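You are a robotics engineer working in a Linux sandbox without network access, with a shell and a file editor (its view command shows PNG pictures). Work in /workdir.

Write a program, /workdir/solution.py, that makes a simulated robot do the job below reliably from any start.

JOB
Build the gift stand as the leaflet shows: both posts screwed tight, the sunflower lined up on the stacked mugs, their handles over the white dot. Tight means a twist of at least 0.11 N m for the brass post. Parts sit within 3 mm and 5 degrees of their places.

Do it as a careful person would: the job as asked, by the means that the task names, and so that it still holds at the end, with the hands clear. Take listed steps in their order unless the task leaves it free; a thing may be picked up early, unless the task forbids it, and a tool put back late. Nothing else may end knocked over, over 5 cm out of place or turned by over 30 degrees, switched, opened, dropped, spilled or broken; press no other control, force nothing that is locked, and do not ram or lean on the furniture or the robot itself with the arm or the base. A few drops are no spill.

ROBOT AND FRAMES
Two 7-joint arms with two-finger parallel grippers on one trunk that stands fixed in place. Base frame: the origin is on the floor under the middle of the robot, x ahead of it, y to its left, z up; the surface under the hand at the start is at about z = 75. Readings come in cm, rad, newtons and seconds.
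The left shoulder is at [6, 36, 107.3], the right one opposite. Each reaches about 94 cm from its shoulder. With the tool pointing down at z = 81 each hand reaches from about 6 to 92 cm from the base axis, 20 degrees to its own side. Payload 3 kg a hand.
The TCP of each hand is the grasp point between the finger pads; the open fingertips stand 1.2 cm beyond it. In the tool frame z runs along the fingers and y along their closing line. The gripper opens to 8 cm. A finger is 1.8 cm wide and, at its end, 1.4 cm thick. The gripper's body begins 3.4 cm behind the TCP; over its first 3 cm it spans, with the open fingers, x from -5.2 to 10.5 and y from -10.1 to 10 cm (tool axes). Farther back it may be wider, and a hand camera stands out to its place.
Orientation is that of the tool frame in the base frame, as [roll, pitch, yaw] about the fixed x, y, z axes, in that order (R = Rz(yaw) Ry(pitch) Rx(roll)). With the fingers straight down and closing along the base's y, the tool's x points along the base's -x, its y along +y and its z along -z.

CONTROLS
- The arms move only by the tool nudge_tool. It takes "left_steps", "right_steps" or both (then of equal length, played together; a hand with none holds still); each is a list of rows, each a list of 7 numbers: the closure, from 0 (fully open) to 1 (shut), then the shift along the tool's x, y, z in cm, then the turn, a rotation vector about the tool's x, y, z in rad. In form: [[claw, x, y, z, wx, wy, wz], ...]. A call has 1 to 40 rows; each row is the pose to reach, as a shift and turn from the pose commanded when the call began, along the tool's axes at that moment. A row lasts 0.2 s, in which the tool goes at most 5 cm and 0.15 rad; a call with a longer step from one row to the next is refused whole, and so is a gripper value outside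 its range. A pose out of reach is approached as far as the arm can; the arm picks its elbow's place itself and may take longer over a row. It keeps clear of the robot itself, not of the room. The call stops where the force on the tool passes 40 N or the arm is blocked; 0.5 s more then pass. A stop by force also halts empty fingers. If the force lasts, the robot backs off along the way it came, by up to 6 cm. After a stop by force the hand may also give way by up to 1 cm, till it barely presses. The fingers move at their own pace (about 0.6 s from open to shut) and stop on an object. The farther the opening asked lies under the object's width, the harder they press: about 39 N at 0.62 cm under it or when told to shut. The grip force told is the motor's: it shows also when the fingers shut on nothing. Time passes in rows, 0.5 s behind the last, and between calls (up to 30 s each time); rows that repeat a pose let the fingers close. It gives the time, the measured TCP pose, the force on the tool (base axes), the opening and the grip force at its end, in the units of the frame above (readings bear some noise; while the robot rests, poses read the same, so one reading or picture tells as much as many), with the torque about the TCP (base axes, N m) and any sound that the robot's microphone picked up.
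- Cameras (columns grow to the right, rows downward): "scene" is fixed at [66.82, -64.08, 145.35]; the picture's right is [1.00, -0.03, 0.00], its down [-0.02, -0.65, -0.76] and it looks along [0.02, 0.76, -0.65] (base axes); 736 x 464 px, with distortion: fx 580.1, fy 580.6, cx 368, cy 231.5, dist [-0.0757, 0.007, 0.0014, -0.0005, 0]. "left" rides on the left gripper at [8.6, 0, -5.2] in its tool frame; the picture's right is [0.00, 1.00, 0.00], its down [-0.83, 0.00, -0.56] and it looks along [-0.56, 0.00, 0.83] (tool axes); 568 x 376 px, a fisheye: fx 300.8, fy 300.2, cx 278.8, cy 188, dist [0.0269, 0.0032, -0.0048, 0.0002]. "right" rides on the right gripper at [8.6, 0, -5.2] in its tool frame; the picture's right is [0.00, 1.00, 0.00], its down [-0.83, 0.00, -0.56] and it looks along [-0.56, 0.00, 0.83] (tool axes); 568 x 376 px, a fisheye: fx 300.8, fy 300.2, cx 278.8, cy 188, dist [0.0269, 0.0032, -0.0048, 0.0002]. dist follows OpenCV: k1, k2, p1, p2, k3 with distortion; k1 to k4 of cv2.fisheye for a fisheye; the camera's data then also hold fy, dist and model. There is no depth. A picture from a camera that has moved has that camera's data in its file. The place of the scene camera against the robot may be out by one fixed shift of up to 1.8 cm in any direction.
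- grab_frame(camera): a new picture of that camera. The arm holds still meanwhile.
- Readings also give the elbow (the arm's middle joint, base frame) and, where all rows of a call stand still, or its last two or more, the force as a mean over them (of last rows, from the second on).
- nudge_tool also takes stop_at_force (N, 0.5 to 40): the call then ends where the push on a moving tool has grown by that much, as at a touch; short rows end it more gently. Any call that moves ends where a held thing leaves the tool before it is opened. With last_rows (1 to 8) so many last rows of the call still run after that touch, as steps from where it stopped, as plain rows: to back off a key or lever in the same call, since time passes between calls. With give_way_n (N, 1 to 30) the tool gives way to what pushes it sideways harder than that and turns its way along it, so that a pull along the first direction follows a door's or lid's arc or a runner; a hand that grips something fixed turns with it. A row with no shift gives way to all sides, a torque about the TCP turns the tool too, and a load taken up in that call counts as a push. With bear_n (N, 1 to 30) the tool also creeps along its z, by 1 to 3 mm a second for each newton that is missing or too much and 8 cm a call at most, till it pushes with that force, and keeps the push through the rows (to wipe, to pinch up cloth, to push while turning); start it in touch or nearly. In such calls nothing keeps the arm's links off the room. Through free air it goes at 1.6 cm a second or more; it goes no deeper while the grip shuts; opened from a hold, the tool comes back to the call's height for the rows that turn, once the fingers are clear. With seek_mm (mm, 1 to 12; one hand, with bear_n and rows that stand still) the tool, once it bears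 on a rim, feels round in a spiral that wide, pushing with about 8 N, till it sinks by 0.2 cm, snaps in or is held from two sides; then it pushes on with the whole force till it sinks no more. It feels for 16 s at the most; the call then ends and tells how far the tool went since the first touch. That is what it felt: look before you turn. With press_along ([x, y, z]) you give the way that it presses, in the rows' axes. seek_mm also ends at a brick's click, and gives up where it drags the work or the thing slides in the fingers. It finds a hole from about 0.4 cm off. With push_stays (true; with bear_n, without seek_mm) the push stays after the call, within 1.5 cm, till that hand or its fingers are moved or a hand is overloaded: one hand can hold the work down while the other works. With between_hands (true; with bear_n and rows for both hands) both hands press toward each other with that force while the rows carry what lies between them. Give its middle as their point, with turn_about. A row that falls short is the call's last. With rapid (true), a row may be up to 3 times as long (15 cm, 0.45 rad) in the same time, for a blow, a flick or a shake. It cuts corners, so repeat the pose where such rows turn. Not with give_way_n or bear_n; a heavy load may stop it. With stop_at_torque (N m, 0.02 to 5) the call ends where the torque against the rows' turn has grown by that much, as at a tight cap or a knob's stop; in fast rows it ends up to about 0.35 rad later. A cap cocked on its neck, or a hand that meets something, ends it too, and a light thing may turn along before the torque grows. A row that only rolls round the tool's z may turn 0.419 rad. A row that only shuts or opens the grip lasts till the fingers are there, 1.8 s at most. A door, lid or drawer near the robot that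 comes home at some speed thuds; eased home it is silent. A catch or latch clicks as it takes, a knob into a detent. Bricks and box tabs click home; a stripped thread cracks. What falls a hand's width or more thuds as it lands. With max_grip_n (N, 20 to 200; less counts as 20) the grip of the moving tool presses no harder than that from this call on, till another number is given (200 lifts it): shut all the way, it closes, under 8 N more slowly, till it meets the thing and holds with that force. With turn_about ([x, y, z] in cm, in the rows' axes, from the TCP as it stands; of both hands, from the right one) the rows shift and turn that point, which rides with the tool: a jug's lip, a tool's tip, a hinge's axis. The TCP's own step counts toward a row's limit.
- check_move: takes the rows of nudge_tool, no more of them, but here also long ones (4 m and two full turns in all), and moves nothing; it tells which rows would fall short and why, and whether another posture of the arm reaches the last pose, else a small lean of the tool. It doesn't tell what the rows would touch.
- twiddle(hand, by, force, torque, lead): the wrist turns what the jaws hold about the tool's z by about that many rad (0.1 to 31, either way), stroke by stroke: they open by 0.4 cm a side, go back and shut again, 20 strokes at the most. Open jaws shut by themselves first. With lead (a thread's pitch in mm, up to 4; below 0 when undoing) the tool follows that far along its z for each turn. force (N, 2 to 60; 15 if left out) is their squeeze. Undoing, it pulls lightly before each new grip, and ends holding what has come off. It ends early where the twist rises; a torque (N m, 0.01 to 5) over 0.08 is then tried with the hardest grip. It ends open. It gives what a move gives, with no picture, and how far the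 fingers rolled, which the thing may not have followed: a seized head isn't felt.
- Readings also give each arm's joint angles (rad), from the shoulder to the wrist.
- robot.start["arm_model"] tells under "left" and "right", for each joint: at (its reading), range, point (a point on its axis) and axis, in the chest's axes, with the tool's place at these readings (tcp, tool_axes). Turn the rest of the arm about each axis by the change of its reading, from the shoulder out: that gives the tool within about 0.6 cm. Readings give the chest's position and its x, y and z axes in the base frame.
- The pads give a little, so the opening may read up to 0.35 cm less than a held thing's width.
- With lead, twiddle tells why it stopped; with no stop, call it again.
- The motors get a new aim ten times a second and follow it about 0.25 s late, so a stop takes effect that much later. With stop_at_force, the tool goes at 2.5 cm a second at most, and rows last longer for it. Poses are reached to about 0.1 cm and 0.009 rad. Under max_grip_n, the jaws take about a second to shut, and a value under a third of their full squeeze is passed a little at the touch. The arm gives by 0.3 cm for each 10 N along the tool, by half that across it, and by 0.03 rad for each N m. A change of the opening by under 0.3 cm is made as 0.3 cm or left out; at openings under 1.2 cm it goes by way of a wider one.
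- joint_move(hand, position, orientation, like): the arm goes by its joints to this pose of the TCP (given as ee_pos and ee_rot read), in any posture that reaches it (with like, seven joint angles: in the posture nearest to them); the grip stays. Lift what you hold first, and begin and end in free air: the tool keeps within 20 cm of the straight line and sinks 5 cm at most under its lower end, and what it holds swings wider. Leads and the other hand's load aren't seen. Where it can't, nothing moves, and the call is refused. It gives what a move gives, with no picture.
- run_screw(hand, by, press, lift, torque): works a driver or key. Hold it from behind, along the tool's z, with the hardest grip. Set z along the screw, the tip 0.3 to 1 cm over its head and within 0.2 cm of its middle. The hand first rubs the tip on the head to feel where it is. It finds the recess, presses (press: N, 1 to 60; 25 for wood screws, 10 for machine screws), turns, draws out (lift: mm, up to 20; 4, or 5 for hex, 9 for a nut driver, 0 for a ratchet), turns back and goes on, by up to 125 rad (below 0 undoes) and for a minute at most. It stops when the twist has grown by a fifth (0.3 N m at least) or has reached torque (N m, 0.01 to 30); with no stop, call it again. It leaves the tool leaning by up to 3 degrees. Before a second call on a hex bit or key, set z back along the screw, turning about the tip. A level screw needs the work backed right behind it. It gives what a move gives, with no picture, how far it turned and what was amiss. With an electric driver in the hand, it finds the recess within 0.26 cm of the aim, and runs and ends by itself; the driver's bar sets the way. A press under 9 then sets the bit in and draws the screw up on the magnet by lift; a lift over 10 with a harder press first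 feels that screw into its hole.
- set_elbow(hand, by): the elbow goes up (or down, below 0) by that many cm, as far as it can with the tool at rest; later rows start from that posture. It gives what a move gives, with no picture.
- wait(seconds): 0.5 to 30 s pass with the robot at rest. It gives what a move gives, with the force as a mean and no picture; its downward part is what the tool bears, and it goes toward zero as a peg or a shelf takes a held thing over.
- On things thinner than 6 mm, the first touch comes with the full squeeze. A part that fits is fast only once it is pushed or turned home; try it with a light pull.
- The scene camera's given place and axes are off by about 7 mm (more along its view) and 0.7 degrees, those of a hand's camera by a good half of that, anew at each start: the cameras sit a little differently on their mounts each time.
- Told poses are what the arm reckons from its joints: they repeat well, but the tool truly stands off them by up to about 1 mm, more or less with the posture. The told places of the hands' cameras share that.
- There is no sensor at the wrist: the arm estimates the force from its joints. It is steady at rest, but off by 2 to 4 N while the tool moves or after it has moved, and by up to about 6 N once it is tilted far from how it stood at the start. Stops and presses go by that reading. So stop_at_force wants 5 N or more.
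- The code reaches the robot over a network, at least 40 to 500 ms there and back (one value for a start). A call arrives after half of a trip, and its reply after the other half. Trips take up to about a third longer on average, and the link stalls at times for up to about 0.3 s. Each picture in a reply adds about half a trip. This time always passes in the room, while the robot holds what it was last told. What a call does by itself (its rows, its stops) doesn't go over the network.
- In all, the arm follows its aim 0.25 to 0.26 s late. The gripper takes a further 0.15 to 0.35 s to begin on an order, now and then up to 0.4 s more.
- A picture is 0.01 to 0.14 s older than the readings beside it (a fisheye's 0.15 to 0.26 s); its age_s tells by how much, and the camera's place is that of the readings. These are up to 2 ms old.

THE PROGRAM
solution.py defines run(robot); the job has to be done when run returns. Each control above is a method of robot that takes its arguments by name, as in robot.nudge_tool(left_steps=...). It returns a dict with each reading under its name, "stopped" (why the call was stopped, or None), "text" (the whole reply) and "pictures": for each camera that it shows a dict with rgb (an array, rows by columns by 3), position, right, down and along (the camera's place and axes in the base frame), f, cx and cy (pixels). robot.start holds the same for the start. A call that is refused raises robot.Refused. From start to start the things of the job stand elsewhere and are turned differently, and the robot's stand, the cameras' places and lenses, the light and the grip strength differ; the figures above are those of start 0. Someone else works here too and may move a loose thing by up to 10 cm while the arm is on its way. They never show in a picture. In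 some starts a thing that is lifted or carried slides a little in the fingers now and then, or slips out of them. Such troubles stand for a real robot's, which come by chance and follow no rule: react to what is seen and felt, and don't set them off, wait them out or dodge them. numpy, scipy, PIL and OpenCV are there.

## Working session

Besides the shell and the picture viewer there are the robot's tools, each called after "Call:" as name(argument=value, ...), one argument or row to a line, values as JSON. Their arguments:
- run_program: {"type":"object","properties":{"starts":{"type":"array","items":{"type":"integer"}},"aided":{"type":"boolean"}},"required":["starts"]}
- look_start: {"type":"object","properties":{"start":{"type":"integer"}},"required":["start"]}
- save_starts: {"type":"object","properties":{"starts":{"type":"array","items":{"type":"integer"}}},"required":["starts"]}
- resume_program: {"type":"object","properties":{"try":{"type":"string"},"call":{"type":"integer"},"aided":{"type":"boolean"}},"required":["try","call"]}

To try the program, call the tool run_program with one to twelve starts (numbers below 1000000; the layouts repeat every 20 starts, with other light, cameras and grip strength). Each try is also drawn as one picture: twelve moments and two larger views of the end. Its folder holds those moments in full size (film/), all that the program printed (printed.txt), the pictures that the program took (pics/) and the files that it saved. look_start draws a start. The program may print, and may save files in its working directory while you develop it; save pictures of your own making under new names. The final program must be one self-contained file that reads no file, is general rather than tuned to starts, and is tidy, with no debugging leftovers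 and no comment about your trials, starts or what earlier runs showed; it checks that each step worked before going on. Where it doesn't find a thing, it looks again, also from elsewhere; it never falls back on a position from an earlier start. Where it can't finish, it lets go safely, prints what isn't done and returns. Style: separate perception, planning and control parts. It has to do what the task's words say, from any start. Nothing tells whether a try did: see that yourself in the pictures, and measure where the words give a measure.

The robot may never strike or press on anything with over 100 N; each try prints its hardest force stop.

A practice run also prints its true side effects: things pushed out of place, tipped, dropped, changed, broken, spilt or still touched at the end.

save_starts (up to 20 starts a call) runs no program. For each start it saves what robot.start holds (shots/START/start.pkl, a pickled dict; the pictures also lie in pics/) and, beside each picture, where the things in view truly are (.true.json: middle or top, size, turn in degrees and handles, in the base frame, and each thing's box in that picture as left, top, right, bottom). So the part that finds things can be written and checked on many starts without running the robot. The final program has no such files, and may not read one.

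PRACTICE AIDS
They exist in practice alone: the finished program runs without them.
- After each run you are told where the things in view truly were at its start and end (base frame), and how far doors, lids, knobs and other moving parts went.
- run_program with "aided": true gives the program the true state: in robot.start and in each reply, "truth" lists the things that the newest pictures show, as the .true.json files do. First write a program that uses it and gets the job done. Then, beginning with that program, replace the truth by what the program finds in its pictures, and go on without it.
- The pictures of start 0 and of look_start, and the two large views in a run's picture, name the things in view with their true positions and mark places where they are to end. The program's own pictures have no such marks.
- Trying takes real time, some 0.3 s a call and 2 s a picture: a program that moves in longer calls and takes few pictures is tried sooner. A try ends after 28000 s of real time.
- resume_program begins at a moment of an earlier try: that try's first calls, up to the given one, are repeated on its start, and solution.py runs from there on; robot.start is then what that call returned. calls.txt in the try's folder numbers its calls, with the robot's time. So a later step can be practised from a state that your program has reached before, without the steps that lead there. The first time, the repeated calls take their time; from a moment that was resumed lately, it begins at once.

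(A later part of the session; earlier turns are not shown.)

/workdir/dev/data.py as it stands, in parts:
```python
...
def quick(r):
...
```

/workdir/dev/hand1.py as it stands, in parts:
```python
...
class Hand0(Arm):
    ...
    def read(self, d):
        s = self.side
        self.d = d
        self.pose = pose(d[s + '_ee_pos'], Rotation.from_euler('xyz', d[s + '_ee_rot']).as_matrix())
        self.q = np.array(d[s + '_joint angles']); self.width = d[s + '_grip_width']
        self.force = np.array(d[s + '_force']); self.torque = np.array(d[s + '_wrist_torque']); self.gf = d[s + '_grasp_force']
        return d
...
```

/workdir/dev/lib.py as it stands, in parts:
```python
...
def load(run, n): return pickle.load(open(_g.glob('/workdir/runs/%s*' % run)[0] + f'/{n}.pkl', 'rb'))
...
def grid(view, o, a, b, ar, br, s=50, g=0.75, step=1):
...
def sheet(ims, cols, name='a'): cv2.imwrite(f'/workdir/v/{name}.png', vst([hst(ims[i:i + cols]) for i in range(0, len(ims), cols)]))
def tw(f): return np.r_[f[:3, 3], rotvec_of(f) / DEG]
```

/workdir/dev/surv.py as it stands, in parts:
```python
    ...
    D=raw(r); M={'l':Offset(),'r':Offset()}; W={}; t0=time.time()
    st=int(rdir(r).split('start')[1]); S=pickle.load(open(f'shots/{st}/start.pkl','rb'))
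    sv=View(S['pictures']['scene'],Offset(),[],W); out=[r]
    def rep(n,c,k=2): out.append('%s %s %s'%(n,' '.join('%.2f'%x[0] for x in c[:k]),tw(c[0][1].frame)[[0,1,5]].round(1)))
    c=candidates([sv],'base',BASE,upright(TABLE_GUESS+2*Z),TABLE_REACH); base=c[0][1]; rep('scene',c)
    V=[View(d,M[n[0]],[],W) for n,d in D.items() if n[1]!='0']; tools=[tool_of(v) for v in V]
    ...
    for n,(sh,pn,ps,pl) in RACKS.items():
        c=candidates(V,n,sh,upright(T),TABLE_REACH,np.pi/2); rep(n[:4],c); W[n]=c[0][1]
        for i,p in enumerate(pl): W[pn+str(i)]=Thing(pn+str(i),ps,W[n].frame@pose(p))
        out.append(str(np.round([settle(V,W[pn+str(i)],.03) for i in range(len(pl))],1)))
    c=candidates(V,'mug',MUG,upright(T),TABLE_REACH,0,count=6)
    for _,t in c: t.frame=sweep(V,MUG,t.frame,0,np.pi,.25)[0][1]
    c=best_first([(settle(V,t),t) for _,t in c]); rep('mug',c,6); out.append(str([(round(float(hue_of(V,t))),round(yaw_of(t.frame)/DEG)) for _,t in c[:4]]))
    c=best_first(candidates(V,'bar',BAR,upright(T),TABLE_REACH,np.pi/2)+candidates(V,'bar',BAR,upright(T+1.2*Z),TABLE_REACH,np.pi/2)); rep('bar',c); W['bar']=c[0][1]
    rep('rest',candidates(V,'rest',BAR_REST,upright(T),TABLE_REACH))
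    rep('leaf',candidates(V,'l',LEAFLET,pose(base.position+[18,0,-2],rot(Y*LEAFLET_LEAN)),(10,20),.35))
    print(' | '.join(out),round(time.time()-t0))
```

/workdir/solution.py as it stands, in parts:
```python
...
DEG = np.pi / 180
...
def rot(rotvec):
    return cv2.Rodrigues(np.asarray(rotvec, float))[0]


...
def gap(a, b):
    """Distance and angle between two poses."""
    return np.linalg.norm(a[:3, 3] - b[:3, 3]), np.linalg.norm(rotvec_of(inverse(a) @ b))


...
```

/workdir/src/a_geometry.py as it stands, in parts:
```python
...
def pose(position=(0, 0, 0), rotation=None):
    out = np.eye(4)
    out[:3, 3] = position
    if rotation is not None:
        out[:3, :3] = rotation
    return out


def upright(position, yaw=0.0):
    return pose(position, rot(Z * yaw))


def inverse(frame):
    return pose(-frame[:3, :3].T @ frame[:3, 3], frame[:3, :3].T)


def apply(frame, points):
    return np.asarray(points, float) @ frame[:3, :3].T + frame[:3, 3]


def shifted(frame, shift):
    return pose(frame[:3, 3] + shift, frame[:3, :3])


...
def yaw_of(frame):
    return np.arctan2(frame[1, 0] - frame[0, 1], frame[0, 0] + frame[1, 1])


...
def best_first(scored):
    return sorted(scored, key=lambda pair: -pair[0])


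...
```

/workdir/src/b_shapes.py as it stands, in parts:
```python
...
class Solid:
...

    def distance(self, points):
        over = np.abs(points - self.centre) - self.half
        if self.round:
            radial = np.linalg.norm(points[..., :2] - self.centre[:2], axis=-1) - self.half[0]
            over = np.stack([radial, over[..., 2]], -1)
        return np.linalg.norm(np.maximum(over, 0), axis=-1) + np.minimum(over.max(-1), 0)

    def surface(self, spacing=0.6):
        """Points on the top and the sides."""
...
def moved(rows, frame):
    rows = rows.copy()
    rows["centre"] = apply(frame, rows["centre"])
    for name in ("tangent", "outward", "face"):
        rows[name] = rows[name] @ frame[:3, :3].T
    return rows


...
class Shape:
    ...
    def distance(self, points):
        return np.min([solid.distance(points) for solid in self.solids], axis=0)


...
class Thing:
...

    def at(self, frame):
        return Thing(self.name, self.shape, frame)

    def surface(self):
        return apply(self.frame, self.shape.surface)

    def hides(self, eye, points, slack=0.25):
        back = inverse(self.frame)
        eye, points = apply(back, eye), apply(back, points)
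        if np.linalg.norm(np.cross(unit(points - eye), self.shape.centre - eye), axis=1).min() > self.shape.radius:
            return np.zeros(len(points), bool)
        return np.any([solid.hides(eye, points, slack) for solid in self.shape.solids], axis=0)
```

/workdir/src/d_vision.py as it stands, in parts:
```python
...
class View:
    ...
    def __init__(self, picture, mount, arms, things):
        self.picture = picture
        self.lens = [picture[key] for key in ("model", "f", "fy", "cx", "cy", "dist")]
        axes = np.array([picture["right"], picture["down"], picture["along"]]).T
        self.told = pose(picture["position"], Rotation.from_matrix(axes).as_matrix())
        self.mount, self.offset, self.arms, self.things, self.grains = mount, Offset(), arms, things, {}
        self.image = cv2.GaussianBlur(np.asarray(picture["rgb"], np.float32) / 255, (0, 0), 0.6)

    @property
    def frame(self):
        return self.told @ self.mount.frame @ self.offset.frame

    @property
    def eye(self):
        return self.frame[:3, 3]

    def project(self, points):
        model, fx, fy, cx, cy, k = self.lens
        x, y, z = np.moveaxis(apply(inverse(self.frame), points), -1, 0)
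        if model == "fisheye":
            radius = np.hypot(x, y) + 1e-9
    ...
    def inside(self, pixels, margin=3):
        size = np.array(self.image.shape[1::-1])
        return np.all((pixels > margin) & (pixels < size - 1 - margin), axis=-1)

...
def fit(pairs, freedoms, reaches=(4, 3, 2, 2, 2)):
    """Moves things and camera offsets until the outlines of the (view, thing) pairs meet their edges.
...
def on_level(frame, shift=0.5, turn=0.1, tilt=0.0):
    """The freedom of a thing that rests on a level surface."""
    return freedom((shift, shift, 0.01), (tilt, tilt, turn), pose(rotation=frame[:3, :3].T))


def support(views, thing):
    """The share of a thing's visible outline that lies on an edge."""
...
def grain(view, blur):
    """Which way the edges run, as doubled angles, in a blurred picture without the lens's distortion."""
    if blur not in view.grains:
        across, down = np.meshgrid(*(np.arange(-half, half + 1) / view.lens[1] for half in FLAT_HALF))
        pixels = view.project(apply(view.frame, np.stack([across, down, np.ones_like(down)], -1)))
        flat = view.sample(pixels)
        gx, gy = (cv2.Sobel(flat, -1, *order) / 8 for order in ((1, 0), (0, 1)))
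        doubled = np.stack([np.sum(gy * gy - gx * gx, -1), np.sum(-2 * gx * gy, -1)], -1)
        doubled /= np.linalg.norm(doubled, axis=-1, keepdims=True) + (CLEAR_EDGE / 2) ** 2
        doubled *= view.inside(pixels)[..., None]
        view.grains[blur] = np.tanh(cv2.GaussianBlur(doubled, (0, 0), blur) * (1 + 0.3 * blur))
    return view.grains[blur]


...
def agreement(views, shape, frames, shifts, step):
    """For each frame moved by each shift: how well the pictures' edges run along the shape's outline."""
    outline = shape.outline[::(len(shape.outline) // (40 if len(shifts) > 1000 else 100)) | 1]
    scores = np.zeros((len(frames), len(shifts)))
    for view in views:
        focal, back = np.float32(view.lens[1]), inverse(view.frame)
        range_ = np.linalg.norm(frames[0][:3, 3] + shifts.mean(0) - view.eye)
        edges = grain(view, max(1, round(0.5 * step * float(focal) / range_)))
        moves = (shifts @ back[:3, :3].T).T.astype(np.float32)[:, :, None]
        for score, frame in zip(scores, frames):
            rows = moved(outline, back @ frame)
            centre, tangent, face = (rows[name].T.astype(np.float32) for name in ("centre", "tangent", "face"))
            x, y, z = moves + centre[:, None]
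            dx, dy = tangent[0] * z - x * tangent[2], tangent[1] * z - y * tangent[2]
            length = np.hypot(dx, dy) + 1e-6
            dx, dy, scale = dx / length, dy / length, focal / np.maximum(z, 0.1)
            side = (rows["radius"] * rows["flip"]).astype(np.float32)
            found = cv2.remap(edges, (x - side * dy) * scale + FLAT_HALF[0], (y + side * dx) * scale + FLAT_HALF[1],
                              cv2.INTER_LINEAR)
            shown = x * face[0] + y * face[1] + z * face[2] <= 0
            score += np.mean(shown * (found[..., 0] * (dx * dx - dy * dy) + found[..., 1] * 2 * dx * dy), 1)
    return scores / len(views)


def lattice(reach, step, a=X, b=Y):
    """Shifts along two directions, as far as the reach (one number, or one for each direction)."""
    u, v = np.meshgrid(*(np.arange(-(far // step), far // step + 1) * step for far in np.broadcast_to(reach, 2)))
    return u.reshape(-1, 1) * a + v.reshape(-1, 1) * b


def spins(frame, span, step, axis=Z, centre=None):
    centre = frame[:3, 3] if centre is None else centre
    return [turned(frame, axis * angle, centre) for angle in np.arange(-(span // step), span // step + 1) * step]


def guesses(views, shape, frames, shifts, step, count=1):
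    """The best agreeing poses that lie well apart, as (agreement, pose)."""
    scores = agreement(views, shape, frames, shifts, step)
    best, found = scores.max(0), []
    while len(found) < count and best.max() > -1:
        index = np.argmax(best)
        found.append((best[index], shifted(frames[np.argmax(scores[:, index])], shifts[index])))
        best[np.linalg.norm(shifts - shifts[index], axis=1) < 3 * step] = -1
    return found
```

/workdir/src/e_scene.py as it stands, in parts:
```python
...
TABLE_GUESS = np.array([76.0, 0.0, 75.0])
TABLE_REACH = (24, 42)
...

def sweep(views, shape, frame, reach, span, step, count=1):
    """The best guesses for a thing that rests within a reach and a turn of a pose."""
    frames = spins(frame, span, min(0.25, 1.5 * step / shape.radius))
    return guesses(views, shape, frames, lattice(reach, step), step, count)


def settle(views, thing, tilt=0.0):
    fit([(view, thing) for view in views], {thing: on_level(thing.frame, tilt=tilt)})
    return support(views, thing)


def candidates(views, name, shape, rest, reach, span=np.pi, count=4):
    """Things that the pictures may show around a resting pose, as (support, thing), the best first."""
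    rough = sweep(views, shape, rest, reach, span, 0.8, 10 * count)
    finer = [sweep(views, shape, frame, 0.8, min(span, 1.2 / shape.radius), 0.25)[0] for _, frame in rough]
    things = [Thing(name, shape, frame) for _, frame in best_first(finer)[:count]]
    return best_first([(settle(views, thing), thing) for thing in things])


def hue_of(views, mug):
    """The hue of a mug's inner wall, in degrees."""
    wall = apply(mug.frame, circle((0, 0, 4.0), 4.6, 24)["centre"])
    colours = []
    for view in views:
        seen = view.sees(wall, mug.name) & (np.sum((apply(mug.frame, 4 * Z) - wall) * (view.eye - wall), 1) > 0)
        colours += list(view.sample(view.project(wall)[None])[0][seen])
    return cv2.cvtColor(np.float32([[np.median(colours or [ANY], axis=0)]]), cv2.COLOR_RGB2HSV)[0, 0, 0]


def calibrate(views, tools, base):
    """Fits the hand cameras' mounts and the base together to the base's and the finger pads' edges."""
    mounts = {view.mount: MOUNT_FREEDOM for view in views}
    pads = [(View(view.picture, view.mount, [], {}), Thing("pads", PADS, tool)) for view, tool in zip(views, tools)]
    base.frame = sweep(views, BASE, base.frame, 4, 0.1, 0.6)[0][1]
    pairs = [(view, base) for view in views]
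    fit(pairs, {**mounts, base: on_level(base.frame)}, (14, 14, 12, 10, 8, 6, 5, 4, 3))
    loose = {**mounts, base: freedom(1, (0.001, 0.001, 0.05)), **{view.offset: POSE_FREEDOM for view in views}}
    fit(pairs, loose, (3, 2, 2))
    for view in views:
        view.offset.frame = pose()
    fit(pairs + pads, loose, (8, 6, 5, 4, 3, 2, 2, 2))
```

```bash
cd /workdir; python3 - <<'E'
s=open('/workdir/src/d_vision.py').read()
s=s.replace("axis=1) < 3 * step] = -1","axis=1) < 1.6 * step] = -1")
open('/workdir/src/d_vision.py','w').write(s)
s=open('/workdir/src/e_scene.py').read()
a=s.index('    rough = sweep(views, shape, rest'); b=s.index('    return best_first([(settle(views, thing), thing) for thing in things])')
s=s[:a]+'''    rough = sweep(views, shape, rest, reach, span, 0.8, 15 * count)
    finer = [sweep(views, shape, frame, 1.3, min(span, 1.3 / shape.radius), 0.25)[0] for _, frame in rough]
    things = []
    for _, frame in best_first(finer):
        if len(things) < count and all(gap(frame, thing.frame)[0] > 1 for thing in things):
            things.append(Thing(name, shape, frame))
'''+s[b:]
open('/workdir/src/e_scene.py','w').write(s)
E
sed -i "s/split('start')\[1\])/split('start')[1].strip('\/'))/" dev/surv.py
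./py dev/surv.py 0 > /tmp/o0 & ./py dev/surv.py 1 > /tmp/o1; wait; cat /tmp/o0 /tmp/o1 | sed 's/  */ /g'
```

```text
013 | scene 0.67 0.44 [82.6 4.5 -0.7] | base 0.97 [81.9 3.6 0.2] | post 0.78 0.60 [ 85.2 -16.9 0.2] | [0.7 0.7] | spoo 0.78 0.59 [ 69.7 -16.9 0.1] | [0.7 0.7 0.7 0.7] | coas 0.54 0.00 [63.2 -3.8 0.1] | [0.5 0.5 0.5 0.6] | mug 0.92 0.91 0.87 0.78 0.26 0.14 [ 67.6 23.9 -113.2] | [(24, -113), (126, 169), (181, -81), (215, 133)] | bar 0.95 0.58 [71.5 3.6 0.1] | rest 0.42 0.41 [ 82.7 -6.9 -90.9] | leaf 0.78 0.69 [96. -7.2 9.7] 79
014_start7/ | scene 0.56 0.43 [82.1 15.6 0. ] | base 0.98 [82. 13.5 0.1] | post 0.77 0.58 [85.3 -7. 0.1] | [0.8 0.8] | spoo 0.76 0.61 [69.8 -7. -0. ] | [0.7 0.8 0.7 0.7] | coas 0.85 0.83 [80.8 9.1 0. ] | [0.1 0. 0. 0.1] | mug 0.94 0.92 0.90 0.74 0.23 0.20 [ 68. 33.8 -161.5] | [(23, -162), (217, 157), (173, -123), (119, 175)] | bar 0.95 0.58 [71.5 15.5 -0.8] | rest 0.60 0.43 [ 75.8 13.5 -179.7] | leaf 0.85 0.75 [101.7 14.9 -3.3] 70
014_start15/ | scene 0.93 0.70 [80.8 2.2 0.7] | base 0.98 [81.8 3.4 0.2] | post 0.78 0.54 [ 85.2 -17.1 0.2] | [0.7 0.7] | spoo 0.81 0.64 [ 69.7 -17.1 0.2] | [0.6 0.6 0.7 0.7] | coas 0.96 0.94 [80.7 7.7 0.1] | [0.1 0.1 0.1 0.1] | mug 0.92 0.92 0.92 0.77 0.24 0.16 [ 77. 23.9 -47.5] | [(125, -47), (180, -41), (217, 158), (23, -122)] | bar 0.80 0.54 [ 70.1 -12.2 -89.2] | rest 0.94 0.66 [71.7 3.4 0.1] | leaf 0.81 0.63 [96.3 -5.1 4.9] 73
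014_start19/ | scene 1.00 0.70 [82. 2.8 0.3] | base 0.98 [81.9 3.5 0.1] | post 0.81 0.62 [ 85.2 -17. 0.1] | [0.8 0.8] | spoo 0.81 0.57 [ 69.7 -17. 0.1] | [0.6 0.7 0.8 0.7] | coas 0.52 0.00 [63.2 -4. 0. ] | [0.6 0.6 0.6 0.7] | mug 0.96 0.92 0.89 0.82 0.20 0.20 [ 70.5 22.9 -26.2] | [(124, -26), (216, -17), (179, 54), (22, -138)] | bar 0.95 0.59 [71. 1.5 6.7] | rest 0.91 0.59 [71.8 3.5 0.1] | leaf 0.82 0.74 [102.3 4.6 -1. ] 59
014_start1/ | scene 0.97 0.68 [83.7 6.7 0.4] | base 0.98 [81.9 8.5 0. ] | post 0.79 0.62 [ 85.2 -12. 0.1] | [0.7 0.8] | spoo 0.79 0.62 [ 69.7 -12. 0. ] | [0.7 0.8 0.7 0.8] | coas 0.62 0.00 [63.2 1. 0.1] | [0.6 0.6 0.6 0.7] | mug 0.93 0.92 0.88 0.79 0.25 0.23 [ 89.7 29.6 110. ] | [(217, 110), (178, 140), (122, -114), (24, -55)] | bar 0.96 0.67 [ 75.2 -7.3 -90.9] | rest 0.94 0.48 [71.8 8.5 0. ] | leaf 0.79 0.71 [98.2 1.7 -6.2] 85
014_start10/ | scene 0.97 0.70 [81.9 4.9 -0.1] | base 0.98 [82. 3.4 0.1] | post 0.78 0.63 [ 85.3 -17.1 0.1] | [0.8 0.8] | spoo 0.85 0.65 [ 69.8 -17.1 0.1] | [0.7 0.7 0.7 0.7] | coas 0.97 0.96 [80.8 7.7 -0.2] | [0.1 0.1 0.1 0.1] | mug 0.96 0.95 0.94 0.91 0.26 0.15 [ 90.5 23. -107.8] | [(216, -108), (23, -9), (117, -54), (174, 164)] | bar 0.66 0.61 [ 80.5 -22.4 -80.5] | rest 0.95 0.67 [71.9 3.4 0.1] | leaf 0.84 0.78 [100.7 7.8 1.1] 72
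014_start16/ | scene 1.00 0.73 [81.1 3.2 0.2] | base 0.97 [81.8 3.5 0.1] | post 0.79 0.62 [ 85.2 -17. 0.2] | [0.7 0.8] | spoo 0.78 0.65 [ 69.7 -17. 0.1] | [0.7 0.7 0.8 0.7] | coas 0.96 0.94 [80.7 -0.8 0.1] | [0.1 0. 0. 0.1] | mug 0.96 0.93 0.90 0.76 0.24 0.23 [70. 13.7 -9.4] | [(25, -9), (126, -52), (183, 28), (219, -79)] | bar 0.97 0.64 [ 77.9 -22.6 82.2] | rest 0.94 0.46 [71.7 3.5 0. ] | leaf 0.85 0.72 [101.1 -0.6 2.5] 73
```

```bash
cd /workdir; python3 - <<'E'
s=open('/workdir/src/d_vision.py').read()
a=s.index('def guesses(')
s=s[:a]+'''def guesses(views, shape, frames, shifts, step):
    """Yields poses that lie apart, as (agreement, pose), the best agreeing first."""
    scores = agreement(views, shape, frames, shifts, step)
    best = scores.max(0)
    while best.max() > -1:
        index = np.argmax(best)
        yield best[index], shifted(frames[np.argmax(scores[:, index])], shifts[index])
        best[np.linalg.norm(shifts - shifts[index], axis=1) < 1.6 * step] = -1
'''
open('/workdir/src/d_vision.py','w').write(s)
s=open('/workdir/src/e_scene.py').read()
a=s.index('def sweep('); b=s.index('def hue_of')
s=s[:a]+'''def sweep(views, shape, frame, reach, span, step):
    """Guesses for a thing that rests within a reach and a turn of a pose."""
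    frames = spins(frame, span, min(0.25, (step + step ** 2) / shape.radius))
    return guesses(views, shape, frames, lattice(reach, step), step)


def settle(views, thing, tilt=0.0):
    fit([(view, thing) for view in views], {thing: on_level(thing.frame, tilt=tilt)})
    return support(views, thing)


def candidates(views, thing, reach, span=np.pi, count=6):
    """Where the pictures may show a thing around its resting pose, as (support, thing), the best first."""
    others = [other for other in views[0].things.values() if other.name != thing.name]
    free = (frame for _, frame in sweep(views, thing.shape, thing.frame, reach, span, 0.8)
            if separation(thing.at(frame), others) > -0.75)
    finer = [next(sweep(views, thing.shape, frame, 1.3, min(span, 1.5 / thing.shape.radius), 0.25))
             for frame in itertools.islice(free, 10 * count)]
    found = []
    for _, frame in best_first(finer):
        if len(found) < count and all(gap(frame, other.frame)[0] > 1 for other in found):
            found.append(thing.at(frame))
    return best_first([(settle(views, other), other) for other in found])


'''+s[b:]
s=s.replace("sweep(views, BASE, base.frame, 4, 0.1, 0.6)[0][1]","next(sweep(views, BASE, base.frame, 4, 0.1, 0.6))[1]")
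open('/workdir/src/e_scene.py','w').write(s)
s=open('/workdir/src/b_shapes.py').read()
s=s.replace('''    def hides(self, eye, points, slack=0.25):''','''    def distance(self, points):
        return self.shape.distance(apply(inverse(self.frame), points))

    def hides(self, eye, points, slack=0.25):''').replace('''    def at(self, frame):''','''    @property
    def centre(self):
        return apply(self.frame, self.shape.centre)

    def at(self, frame):''')
s+='''

def separation(thing, others, most=3.0):
    """The least distance from a thing's solids to the others' surfaces, up to most; below 0 in overlap."""
    centre, reach = thing.centre, thing.shape.radius + most
    near = [other.surface() for other in others
            if np.linalg.norm(other.centre - centre) < reach + other.shape.radius]
    points = np.concatenate(near or [np.zeros((0, 3))])
    return thing.distance(points[np.linalg.norm(points - centre, axis=1) < reach]).min(initial=most)
'''
open('/workdir/src/b_shapes.py','w').write(s)
s=open('/workdir/dev/surv.py').read()
import re
s=s.replace("candidates([sv],'base',BASE,upright(TABLE_GUESS+2*Z),","candidates([sv],Thing('base',BASE,upright(TABLE_GUESS+2*Z)),")
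s=s.replace("c=candidates(V,n,sh,upright(T),TABLE_REACH,np.pi/2); rep(n[:4],c); W[n]=c[0][1]","c=candidates(V,Thing(n,Shape(sh.solids,sh.outline,*(moved(ps.outline[::3],pose(p)) for p in pl)),upright(T)),TABLE_REACH,np.pi/2); rep(n[:4],c); W[n]=Thing(n,sh,c[0][1].frame)")
s=s.replace("candidates(V,'mug',MUG,upright(T),TABLE_REACH,0,count=6)","candidates(V,Thing('mug',MUG,upright(T)),TABLE_REACH,0)").replace("sweep(V,MUG,t.frame,0,np.pi,.25)[0][1]","next(sweep(V,MUG,t.frame,0,np.pi,.25))[1]")
s=s.replace("candidates(V,'bar',BAR,upright(T),","candidates(V,Thing('bar',BAR,upright(T)),").replace("candidates(V,'bar',BAR,upright(T+1.2*Z),","candidates(V,Thing('bar',BAR,upright(T+1.2*Z)),").replace("candidates(V,'rest',BAR_REST,upright(T),","candidates(V,Thing('rest',BAR_REST,upright(T)),").replace("candidates(V,'l',LEAFLET,pose(base.position+[18,0,-2],rot(Y*LEAFLET_LEAN)),","candidates(V,Thing('l',LEAFLET,pose(base.position+[18,0,-2],rot(Y*LEAFLET_LEAN))),")
s=s.replace("; rep('mug',c,6); out.append(str([(round(float(hue_of(V,t))),round(yaw_of(t.frame)/DEG)) for _,t in c[:4]]))","; out.append(str(np.round([x[0] for x in c[3:5]],2))); W.update({'m%d'%i:c[i][1] for i in range(4)})")
open('/workdir/dev/surv.py','w').write(s)
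E
./py dev/surv.py 0 > /tmp/o0 & ./py dev/surv.py 1 > /tmp/o1; wait; cat /tmp/o0 /tmp/o1 | sed 's/  */ /g'
```

```text
013 | scene 0.67 0.44 [82.6 4.5 -0.7] | base 0.97 [81.9 3.6 0.2] | post 0.71 0.35 [ 85.2 -16.9 0.2] | [0.7 0.7] | spoo 0.57 0.24 [ 69.9 -16.9 0.1] | [0.7 0.6 0.7 0.7] | coas 0.50 0.38 [63.2 -4. 0.1] | [0.6 0.5 0.5 0.6] | [0.79 0.19] | bar 0.95 0.58 [71.5 3.6 0.1] | rest 0.51 0.50 [ 86.8 -33.4 -178.9] | leaf 0.78 0.68 [96. -7.2 9.7] 79
014_start7/ | scene 0.56 0.43 [82.1 15.6 0. ] | base 0.98 [82. 13.5 0.1] | post 0.74 0.38 [85.3 -7. 0.1] | [0.8 0.8] | spoo 0.60 0.50 [70. -7. 0.] | [0.7 0.7 0.7 0.7] | coas 0.55 0.41 [63.3 6. -0. ] | [0.6 0.6 0.6 0.7] | [0.74 0.2 ] | bar 0.95 0.58 [71.5 15.5 -0.8] | rest 0.60 0.53 [ 75.8 13.5 -179.7] | leaf 0.84 0.75 [101.7 14.9 -3.3] 78
014_start15/ | scene 0.93 0.69 [80.8 2.2 0.7] | base 0.98 [81.8 3.4 0.2] | post 0.73 0.36 [ 85.2 -17.1 0.2] | [0.7 0.7] | spoo 0.57 0.46 [ 69.9 -17.1 0.1] | [0.6 0.6 0.7 0.7] | coas 0.51 0.38 [63.2 -4.1 0.1] | [0.6 0.5 0.5 0.6] | [0.77 0.16] | bar 0.98 0.61 [ 70.1 -12.2 90.7] | rest 0.94 0.65 [71.7 3.4 0.1] | leaf 0.81 0.66 [96.3 -5.1 4.9] 83
014_start19/ | scene 1.00 0.69 [82. 2.8 0.3] | base 0.99 [81.9 3.5 0.1] | post 0.79 0.39 [ 85.2 -17. 0.2] | [0.8 0.8] | spoo 0.60 0.49 [ 69.9 -17. 0.1] | [0.7 0.7 0.8 0.7] | coas 0.54 0.45 [63.2 -4. 0. ] | [0.6 0.6 0.6 0.7] | [0.81 0.2 ] | bar 0.95 0.58 [71. 1.5 6.7] | rest 0.91 0.48 [71.8 3.5 0.1] | leaf 0.82 0.72 [102.3 4.5 -1. ] 68
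014_start1/ | scene 0.97 0.70 [83.7 6.7 0.4] | base 0.98 [81.9 8.5 0. ] | post 0.72 0.39 [ 85.2 -12. 0.1] | [0.7 0.8] | spoo 0.59 0.51 [ 69.9 -12. 0. ] | [0.7 0.8 0.7 0.8] | coas 0.57 0.45 [63.2 1. 0. ] | [0.6 0.6 0.6 0.7] | [0.8 0.16] | bar 0.96 0.67 [75.2 -7.3 89.1] | rest 0.94 0.66 [71.8 8.5 0. ] | leaf 0.79 0.71 [98.2 1.7 -6.2] 79
014_start10/ | scene 0.97 0.70 [81.9 4.9 -0.1] | base 0.98 [82. 3.4 0.1] | post 0.77 0.40 [ 85.3 -17.1 0.1] | [0.8 0.8] | spoo 0.61 0.52 [ 70. -17.1 0.1] | [0.7 0.7 0.7 0.7] | coas 0.57 0.44 [63.3 -4.1 0. ] | [0.6 0.6 0.6 0.7] | [0.94 0.15] | bar 0.66 0.61 [ 80.5 -22.4 -80.5] | rest 0.95 0.70 [71.9 3.4 0.1] | leaf 0.83 0.79 [100.7 7.8 1.1] 76
014_start16/ | scene 1.00 0.73 [81.1 3.2 0.2] | base 0.97 [81.8 3.5 0.1] | post 0.74 0.37 [ 85.2 -17. 0.1] | [0.7 0.8] | spoo 0.60 0.49 [ 69.9 -17. 0.1] | [0.7 0.7 0.7 0.7] | coas 0.51 0.39 [63.2 -4. 0. ] | [0.6 0.5 0.5 0.6] | [0.9 0.16] | bar 0.97 0.64 [ 77.9 -22.6 82.2] | rest 0.95 0.62 [71.7 3.5 0. ] | leaf 0.86 0.74 [101.1 -0.6 2.5] 81
```

```bash
cd /workdir; cat > /tmp/m.py <<'E'
from data import *
V,base,truth=quick('014_start10/'); print([t for t in truth if 'bar' in t['name']][:1])
V=[v for n,v in V.items() if n[1]!='0']
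T=np.array([76,-15,75.])
for i,(s,f) in zip(range(14),sweep(V,BAR,upright(T),(20,20),np.pi/2,.8)):
    s2,f2=next(sweep(V,BAR,f,1.3,.12,.25)); t=Thing('b',BAR,f2); print(round(s,2),tw(f)[[0,1,5]],round(s2,2),tw(f2)[[0,1,5]],round(settle(V,t),2))
E
./py /tmp/m.py
```

```text
[{'name': 'bamboo bar', 'centre': [77.5, -22.8, 75.6], 'size': [24.4, 2.4, 1.2], 'yaw': -171.0, 'tilt': 0, 'foot_top_z': [75.0, 76.2]}]
0.22 [ 72.   -23.8  -80.67] 0.25 [ 72.   -23.8  -80.67] 0.42
0.2 [75.2 -0.6  0. ] 0.15 [75.45 -1.6   0.  ] 0.09
0.2 [75.2  3.4  0. ] 0.16 [75.45  2.65  0.  ] 0.12
0.2 [ 79.2  -23.   -80.67] 0.26 [ 80.45 -22.5  -80.67] 0.49
0.2 [ 74.4   -8.6  -87.39] 0.1 [ 75.15  -9.35 -85.93] 0.07
0.19 [ 77.6  -23.   -80.67] 0.4 [ 77.6  -23.   -80.67] 0.71
0.19 [ 74.4  -15.8   87.39] 0.11 [ 73.4  -15.8   90.31] 0.11
0.19 [ 75.2  -23.8  -80.67] 0.27 [ 74.95 -23.3  -80.67] 0.5
0.19 [ 74.4   -6.2  -87.39] 0.11 [ 73.4   -5.2  -93.22] 0.11
0.18 [70.4  -3.   87.39] 0.12 [70.4  -3.25 91.77] 0.15
0.18 [ 78.4  -11.8  -73.94] 0.1 [ 77.65 -13.05 -76.86] 0.09
0.18 [70.4  -4.6  80.67] 0.11 [71.65 -4.85 83.58] 0.12
0.18 [75.2  1.   0. ] 0.16 [75.45  2.    0.  ] 0.11
0.18 [ 70.4  -23.8  -80.67] 0.19 [ 70.9  -24.05 -80.67] 0.32
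```

```bash
cd /workdir; python3 - <<'E'
s=open('/workdir/src/d_vision.py').read()
s=s.replace('''        doubled *= view.inside(pixels)[..., None]
        view.grains[blur] = np.tanh(cv2.GaussianBlur(doubled, (0, 0), blur) * (1 + 0.3 * blur))
''','''        inside = view.inside(pixels)[..., None].astype(np.float32)
        doubled = np.tanh(cv2.GaussianBlur(doubled * inside, (0, 0), blur) * (1 + 0.3 * blur))
        view.grains[blur] = np.dstack([doubled, inside])
''').replace('''    """Which way the edges run, as doubled angles, in a blurred picture without the lens's distortion."""''','''    """The picture without the lens's distortion: which way its edges run (as doubled angles), and its extent."""''')
s=s.replace('''    scores = np.zeros((len(frames), len(shifts)))
''','''    scores, witnesses = np.zeros((2, len(frames), len(shifts)))
''').replace("for score, frame in zip(scores, frames):","for score, witness, frame in zip(scores, witnesses, frames):").replace('''    return scores / len(views)''','''            witness += found[..., 2].mean(1)
    return scores / np.sqrt(witnesses + 0.5)''')
s=s.replace("while best.max() > -1:","while best.max() > -np.inf:").replace("< 1.6 * step] = -1","< 1.6 * step] = -np.inf")
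open('/workdir/src/d_vision.py','w').write(s)
E
./py dev/surv.py 0 > /tmp/o0 & ./py dev/surv.py 1 > /tmp/o1; wait; cat /tmp/o0 /tmp/o1 | sed 's/  */ /g' | cut -d'|' -f4,6,8,10,11,12,13
```

```text
 post 0.71 0.35 [ 85.2 -16.9 0.2] | spoo 0.57 0.24 [ 69.9 -16.9 0.1] | coas 0.50 0.38 [63.2 -4. 0.1] | [0.79 0.19] | bar 0.95 0.58 [71.5 3.6 0.1] | rest 0.51 0.41 [ 86.8 -33.4 -178.9] | leaf 0.77 0.68 [96. -7.2 9.6] 79
 post 0.74 0.38 [85.3 -7. 0.1] | spoo 0.60 0.50 [70. -7. 0.] | coas 0.55 0.41 [63.3 6. -0. ] | [0.74 0.2 ] | bar 0.95 0.58 [71.5 15.5 -0.8] | rest 0.43 0.36 [ 82.7 2.9 -90.2] | leaf 0.84 0.75 [101.7 14.9 -3.3] 90
 post 0.73 0.36 [ 85.2 -17.1 0.3] | spoo 0.57 0.44 [ 69.9 -17.1 0.1] | coas 0.51 0.38 [63.2 -4.1 0.1] | [0.77 0.19] | bar 0.98 0.61 [ 70.1 -12.2 90.7] | rest 0.94 0.65 [71.7 3.4 0.1] | leaf 0.81 0.68 [96.3 -5.1 4.9] 98
 post 0.79 0.38 [ 85.2 -17. 0.2] | spoo 0.60 0.22 [ 69.9 -17. 0.1] | coas 0.54 0.45 [63.2 -4. 0. ] | [0.81 0.2 ] | bar 0.95 0.58 [71. 1.5 6.7] | rest 0.91 0.49 [71.8 3.5 0.1] | leaf 0.82 0.72 [102.3 4.5 -1. ] 80
 post 0.72 0.39 [ 85.2 -12. 0.1] | spoo 0.59 0.51 [ 69.9 -12. 0. ] | coas 0.57 0.45 [63.2 1. 0. ] | [0.8 0.22] | bar 0.96 0.67 [75.2 -7.3 89.1] | rest 0.94 0.49 [71.8 8.5 0. ] | leaf 0.79 0.71 [98.2 1.7 -6.2] 82
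 post 0.77 0.40 [ 85.3 -17.1 0.1] | spoo 0.61 0.52 [ 70. -17.1 0.1] | coas 0.57 0.44 [63.3 -4.1 0. ] | [0.94 0.21] | bar 0.66 0.61 [ 80.5 -22.4 -80.5] | rest 0.95 0.67 [71.9 3.4 0.1] | leaf 0.83 0.79 [100.7 7.8 1.1] 88
 post 0.74 0.37 [ 85.2 -17. 0.1] | spoo 0.60 0.46 [ 69.9 -17. 0.1] | coas 0.51 0.39 [63.2 -4. 0. ] | [0.9 0.18] | bar 0.97 0.64 [ 77.9 -22.6 82.2] | rest 0.95 0.46 [71.7 3.5 0. ] | leaf 0.86 0.74 [101.1 -0.6 2.5] 95
```

```bash
cd /workdir; cat > dev/lay.py <<'E'
import json,numpy as np,pickle
LAY={}
for s in range(20):
    T={}
    for c in ('scene','left','right'):
        d=json.load(open(f'/workdir/shots/{s}/pics/000_{c}.true.json'))
        for t in (d if isinstance(d,list) else d.get('things',d)): T[(t['name'],tuple(t['centre']))]=t
    LAY[s]=list(T.values())
if __name__=='__main__':
    for s,T in LAY.items():
        g=lambda k:[t for t in T if k in t['name']]
        print(s,[t['centre'][1] for t in g('brass')][:1],*['%s(%.0f,%.0f,%d)'%(k[0],g(k)[0]['centre'][0],g(k)[0]['centre'][1],g(k)[0]['yaw']) if g(k) else k[0]+'?' for k in ('green st','teal st','blue st','orange st','bamboo')],{t['foot_top_z'][0] for t in g('mug')})
E
./py dev/lay.py
```

```text
0 [-17.0] g(78,27,169) t(65,10,-80) b(90,26,25) o(67,23,-113) b(72,4,-90) {75.0}
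1 [-12.0] g(78,28,-113) t(62,15,140) b(89,30,110) o(67,27,91) b(75,-7,179) {75.0}
2 [-17.0] g(75,26,-100) t(65,9,-95) b(90,23,82) o(63,21,-32) b(72,4,-90) {75.0}
3 [-17.0] g(76,22,163) t(62,16,-158) b(94,27,-17) o(64,25,178) b(72,4,-90) {75.0}
4 [-17.0] g(80,24,-42) t(63,10,107) b(89,24,83) o(61,25,-72) b(72,4,-90) {75.0}
5 [-17.0] g(75,22,-155) t(60,8,14) b(91,24,165) o(63,19,-67) b(72,4,-90) {75.0}
6 [-17.0] g(72,24,-54) t(62,9,123) b(93,17,86) o(60,22,44) b(72,3,-89) {75.0}
7 [-7.0] g(82,33,89) t(63,22,-122) b(92,34,157) o(67,34,-161) b(72,16,-91) {75.0}
8 [-12.0] g(77,31,-71) t(61,16,-121) b(94,24,-96) o(63,27,-152) b(71,8,-86) {75.0}
9 [-17.0] g(77,23,171) t(64,15,0) b(93,24,-154) o(66,24,24) b(72,4,-90) {75.0}
10 [-17.0] g(76,24,-55) t(62,7,164) b(90,22,-108) o(66,17,-9) b(78,-23,-171) {75.0}
11 [-7.0] g(78,34,-50) t(64,22,115) b(94,35,-178) o(64,33,-58) b(72,13,-93) {75.0}
12 [-17.0] g(72,27,-92) t(65,17,-84) b(85,24,-166) o(64,27,-83) b(72,2,-88) {75.0}
13 [-12.0] g(81,28,-111) t(60,15,42) b(92,28,33) o(70,28,-77) b(72,8,-90) {75.0}
14 [-12.0] g(81,29,99) t(61,14,-9) b(93,28,40) o(70,30,-33) b(72,8,-90) {75.0}
15 [-17.0] g(78,23,-47) t(65,13,-41) b(92,24,157) o(60,28,60) b(70,-12,1) {75.0}
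16 [-17.0] g(75,23,-52) t(61,11,28) b(94,20,88) o(71,14,-9) b(78,-23,172) {75.0}
17 [-17.0] g(75,24,7) t(62,10,-179) b(87,25,2) o(65,26,-11) b(72,4,-90) {75.0}
18 [-17.0] g(76,24,-46) t(64,11,-88) b(89,24,-171) o(63,21,-178) b(72,5,-86) {75.0}
19 [-17.0] g(71,23,-27) t(61,10,54) b(94,18,-17) o(60,22,147) b(71,2,-83) {75.0}
```

```bash
cd /workdir; cat > /tmp/m.py <<'E'
from data import *
V,base,truth=quick('014_start10/')
V=[v for n,v in V.items() if n[1]!='0']
T=np.array([76,0,75.])
for i,(s,f) in zip(range(60),sweep(V,BAR,upright(T),TABLE_REACH,np.pi/2,.8)):
  if abs(f[1,3]+23)<2:
    s2,f2=next(sweep(V,BAR,f,1.3,.12,.25)); t=Thing('b',BAR,f2); print(i,round(s,2),tw(f)[[0,1,5]],round(s2,2),tw(f2)[[0,1,5]],round(settle(V,t),2))
E
./py /tmp/m.py
```

```text
7 0.64 [ 71.2  -24.   -80.67] 0.65 [ 71.95 -24.   -80.67] 0.42
14 0.62 [ 75.2  -23.2  -80.67] 0.76 [ 74.95 -23.45 -80.67] 0.5
31 0.56 [ 54.4 -24.    0. ] 0.47 [ 54.15 -23.25   0.  ] 0.16
33 0.56 [ 79.2  -22.4  -80.67] 0.7 [ 80.45 -22.4  -80.67] 0.49
50 0.51 [ 54.4 -22.4   0. ] 0.5 [ 54.4 -21.4   0. ] 0.16
```

```bash
cd /workdir; python3 - <<'E'
s=open('/workdir/src/e_scene.py').read()
a=s.index('def candidates('); b=s.index('def hue_of')
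s=s[:a]+'''def candidates(views, thing, reach, span=np.pi, count=6):
    """Where the pictures may show a thing around its resting pose, as (support, thing), the best first."""
    others = [other for other in views[0].things.values() if other.name != thing.name]

    def free(frame, reach, span, step):
        return (guess for guess in sweep(views, thing.shape, frame, reach, span, step)
                if separation(thing.at(guess[1]), others) > -0.75)

    pool, found = list(itertools.islice(free(thing.frame, reach, span, 0.8), 10 * count)), []
    for nearby, keep in ((1.3, 3 * count), (3.5, count)):
        finer = [next(free(frame, nearby, min(span, 1.5 / thing.shape.radius), 0.25), (-1, frame))
                 for _, frame in pool]
        pool = []
        for guess in best_first(finer):
            if len(pool) < keep and all(gap(guess[1], frame)[0] > 1 for _, frame in pool):
                pool.append(guess)
    found = [thing.at(frame) for _, frame in pool]
    return best_first([(settle(views, other), other) for other in found])


'''.replace("pool, found = list(itertools.islice(free(thing.frame, reach, span, 0.8), 10 * count)), []","pool = list(itertools.islice(free(thing.frame, reach, span, 0.8), 10 * count))")+s[b:]
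open('/workdir/src/e_scene.py','w').write(s)
E
sed -i 's/round(0.5 \* step \* float(focal)/round(0.6 * step * float(focal)/' src/d_vision.py
./py dev/surv.py 0 > /tmp/o0 & ./py dev/surv.py 1 > /tmp/o1; wait; cat /tmp/o0 /tmp/o1 | sed 's/  */ /g' | cut -d'|' -f2,4,6,8,10,11,12,13
```

```text
Still running in the background as job /tmp/bash_jobs.1000/ec7104aa3703 (pid 3079).
```

```bash
cd /workdir; cat /tmp/bash_jobs.1000/ec7104aa3703/stdout; cat dev/kin.py; python3 -c "
import pickle
S=pickle.load(open('shots/0/start.pkl','rb'))
m=S['arm_model']['left']
for k,v in m.items():
    if isinstance(v,list) and isinstance(v[0],dict):
        for j in v: print(j)
    else: print(k,v)
"
```

```text
 scene 0.67 0.44 [82.6 4.5 -0.7] | post 0.70 0.33 [ 85.2 -16.9 0.2] | spoo 0.57 0.25 [ 69.9 -16.9 0.1] | coas 0.49 0.38 [63.2 -4. 0.1] | [0.78 0.21] | bar 0.95 0.58 [71.5 3.6 0.1] | rest 0.52 0.42 [ 86.8 -33.4 -178.9] | leaf 0.79 0.61 [96. -7.2 9.6] 151
 scene 0.56 0.43 [82.1 15.6 0. ] | post 0.74 0.35 [85.3 -7. 0.1] | spoo 0.60 0.22 [70. -7. 0.] | coas 0.55 0.41 [63.3 6. -0. ] | [0.74 0.2 ] | bar 0.95 0.57 [71.5 15.5 -0.8] | rest 0.44 0.43 [ 86.2 -23.6 178.6] | leaf 0.85 0.76 [101.7 14.9 -3.3] 142
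 scene 0.93 0.69 [80.8 2.2 0.7] | post 0.73 0.36 [ 85.2 -17.1 0.3] | spoo 0.57 0.22 [ 69.9 -17.1 0.1] | coas 0.50 0.38 [63.2 -4.1 0.1] | [0.78 0.16] | bar 0.98 0.61 [ 70.1 -12.2 -89.2] | rest 0.94 0.46 [71.7 3.4 0.1] | leaf 0.82 0.71 [96.3 -5.1 4.9] 176
 scene 1.00 0.69 [82. 2.8 0.3] | post 0.79 0.38 [ 85.2 -17. 0.1] | spoo 0.59 0.26 [ 69.9 -17. 0.1] | coas 0.54 0.45 [63.2 -4. 0. ] | [0.81 0.2 ] | bar 0.95 0.59 [71. 1.5 6.7] | rest 0.91 0.73 [71.8 3.5 0.1] | leaf 0.83 0.76 [102.3 4.6 -0.9] 157
 scene 0.97 0.69 [83.7 6.7 0.4] | post 0.72 0.39 [ 85.2 -12. 0.1] | spoo 0.59 0.24 [ 69.9 -12. 0. ] | coas 0.57 0.44 [63.2 1. 0. ] | [0.8 0.22] | bar 0.96 0.67 [75.2 -7.3 89.1] | rest 0.94 0.49 [71.8 8.5 0. ] | leaf 0.79 0.71 [98.2 1.7 -6.2] 154
 scene 0.97 0.70 [81.9 4.9 -0.1] | post 0.77 0.38 [ 85.3 -17.1 0.1] | spoo 0.61 0.25 [ 70. -17.1 0.1] | coas 0.57 0.45 [63.3 -4.1 0. ] | [0.94 0.22] | bar 0.97 0.58 [ 77.6 -22.9 -80.5] | rest 0.95 0.73 [71.9 3.4 0.1] | leaf 0.84 0.78 [100.7 7.9 1.1] 147
 scene 1.00 0.73 [81.1 3.2 0.2] | post 0.74 0.37 [ 85.2 -17. 0.1] | spoo 0.60 0.22 [ 69.9 -17. 0.1] | coas 0.51 0.40 [63.2 -4. 0. ] | [0.9 0.22] | bar 0.97 0.62 [ 77.9 -22.6 82.2] | rest 0.95 0.46 [71.7 3.5 0. ] | leaf 0.86 0.76 [101.1 -0.6 2.5] 170
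import numpy as np
from scipy.spatial.transform import Rotation as Rot
def rodr(a, t):
    K = np.array([[0, -a[2], a[1]], [a[2], 0, -a[0]], [-a[1], a[0], 0]])
    return np.eye(3) + np.sin(t) * K + (1 - np.cos(t)) * K @ K
class Kin:
    def __init__(s, m, chest=(0, 0, 107.3)):
        s.at = np.array(m['at']); s.rng = np.array(m['range']); s.pt = np.array(m['point']) + chest
        s.ax = np.array(m['axis']); s.ax /= np.linalg.norm(s.ax, axis=1, keepdims=True)
        s.tcp = np.array(m['tcp']) + chest; s.Rt = np.array(m['tool_axes']).T
    def fk(s, q):
        R = np.eye(3); t = np.zeros(3); pts = []; axs = []
        for i in range(7):
            pts.append(R @ s.pt[i] + t); axs.append(R @ s.ax[i])
            Ri = rodr(s.ax[i], q[i] - s.at[i]); t = t + R @ (s.pt[i] - Ri @ s.pt[i]); R = R @ Ri
        return R @ s.tcp + t, R @ s.Rt, np.array(pts), np.array(axs)
    def ik(s, p, R, q=None, it=100):
        q = s.at.copy() if q is None else np.array(q, float)
        for _ in range(it):
            pp, RR, pts, axs = s.fk(q)
            e = np.r_[p - pp, 30 * Rot.from_matrix(R @ RR.T).as_rotvec()]
            if np.linalg.norm(e) < 0.01: break
            J = np.r_[np.cross(axs, pp - pts).T, 30 * axs.T]
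            dq = J.T @ np.linalg.solve(J @ J.T + 4 * np.eye(6), e)
            dq *= min(1, 0.3 / np.abs(dq).max())
            q = np.clip(q + dq, s.rng[:, 0], s.rng[:, 1])
        return q, np.linalg.norm(e)
at [0.11641, -0.02513, 0.04451, 2.02161, 0.0, 1.14494, 0.16249]
range [[-2.86234, 2.86234], [-1.72788, 1.72788], [-2.86234, 2.86234], [0.10472, 3.03687], [-2.86234, 2.86234], [-0.57596, 3.12414], [-3.64774, 2.07694]]
point [[6.0, 36.0, 0.0], [6.0, 36.0, 0.0], [5.21, 36.09, 31.59], [13.35, 34.77, 31.8], [51.24, 28.63, 23.45], [51.24, 28.63, 23.45], [59.93, 27.23, 12.75]]
axis [[0.0, 0.0, -1.0], [0.1161, 0.9932, 0.0], [0.025, -0.0029, -0.9997], [0.1602, 0.9871, 0.0011], [-0.8991, 0.1455, 0.4129], [0.1602, 0.9871, 0.0012], [-0.0003, -0.0011, 1.0]]
slides [False, False, False, False, False, False, False]
tcp [59.93, 27.24, 2.75]
tool_axes [[-1.0, -0.0016, -0.0003], [-0.0016, 1.0, 0.0011], [0.0003, 0.0011, -1.0]]
```

```bash
cd /workdir; cat > /tmp/m.py <<'E'
from data import *
ims=[]
for r in ('014_start10/','014_start16/'):
    V,base,truth=quick(r)
    print([(t['name'],t['centre'],t['size'],t['foot_top_z']) for t in truth if -40<t['centre'][1]<-24])
    for n in ('r1','r2','r4'): ims.append(grid(V[n],(0,0,75),X,Y,(58,98),(-42,-12),15,step=5))
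sheet(ims,3)
E
./py /tmp/m.py
```

```text
[('cream tape roll', [64.2, -30.7, 75.9], [5.8, 5.8, 1.9], [75.0, 76.9])]
[('cream tape roll', [64.2, -30.7, 75.9], [5.8, 5.8, 1.9], [75.0, 76.9])]
```

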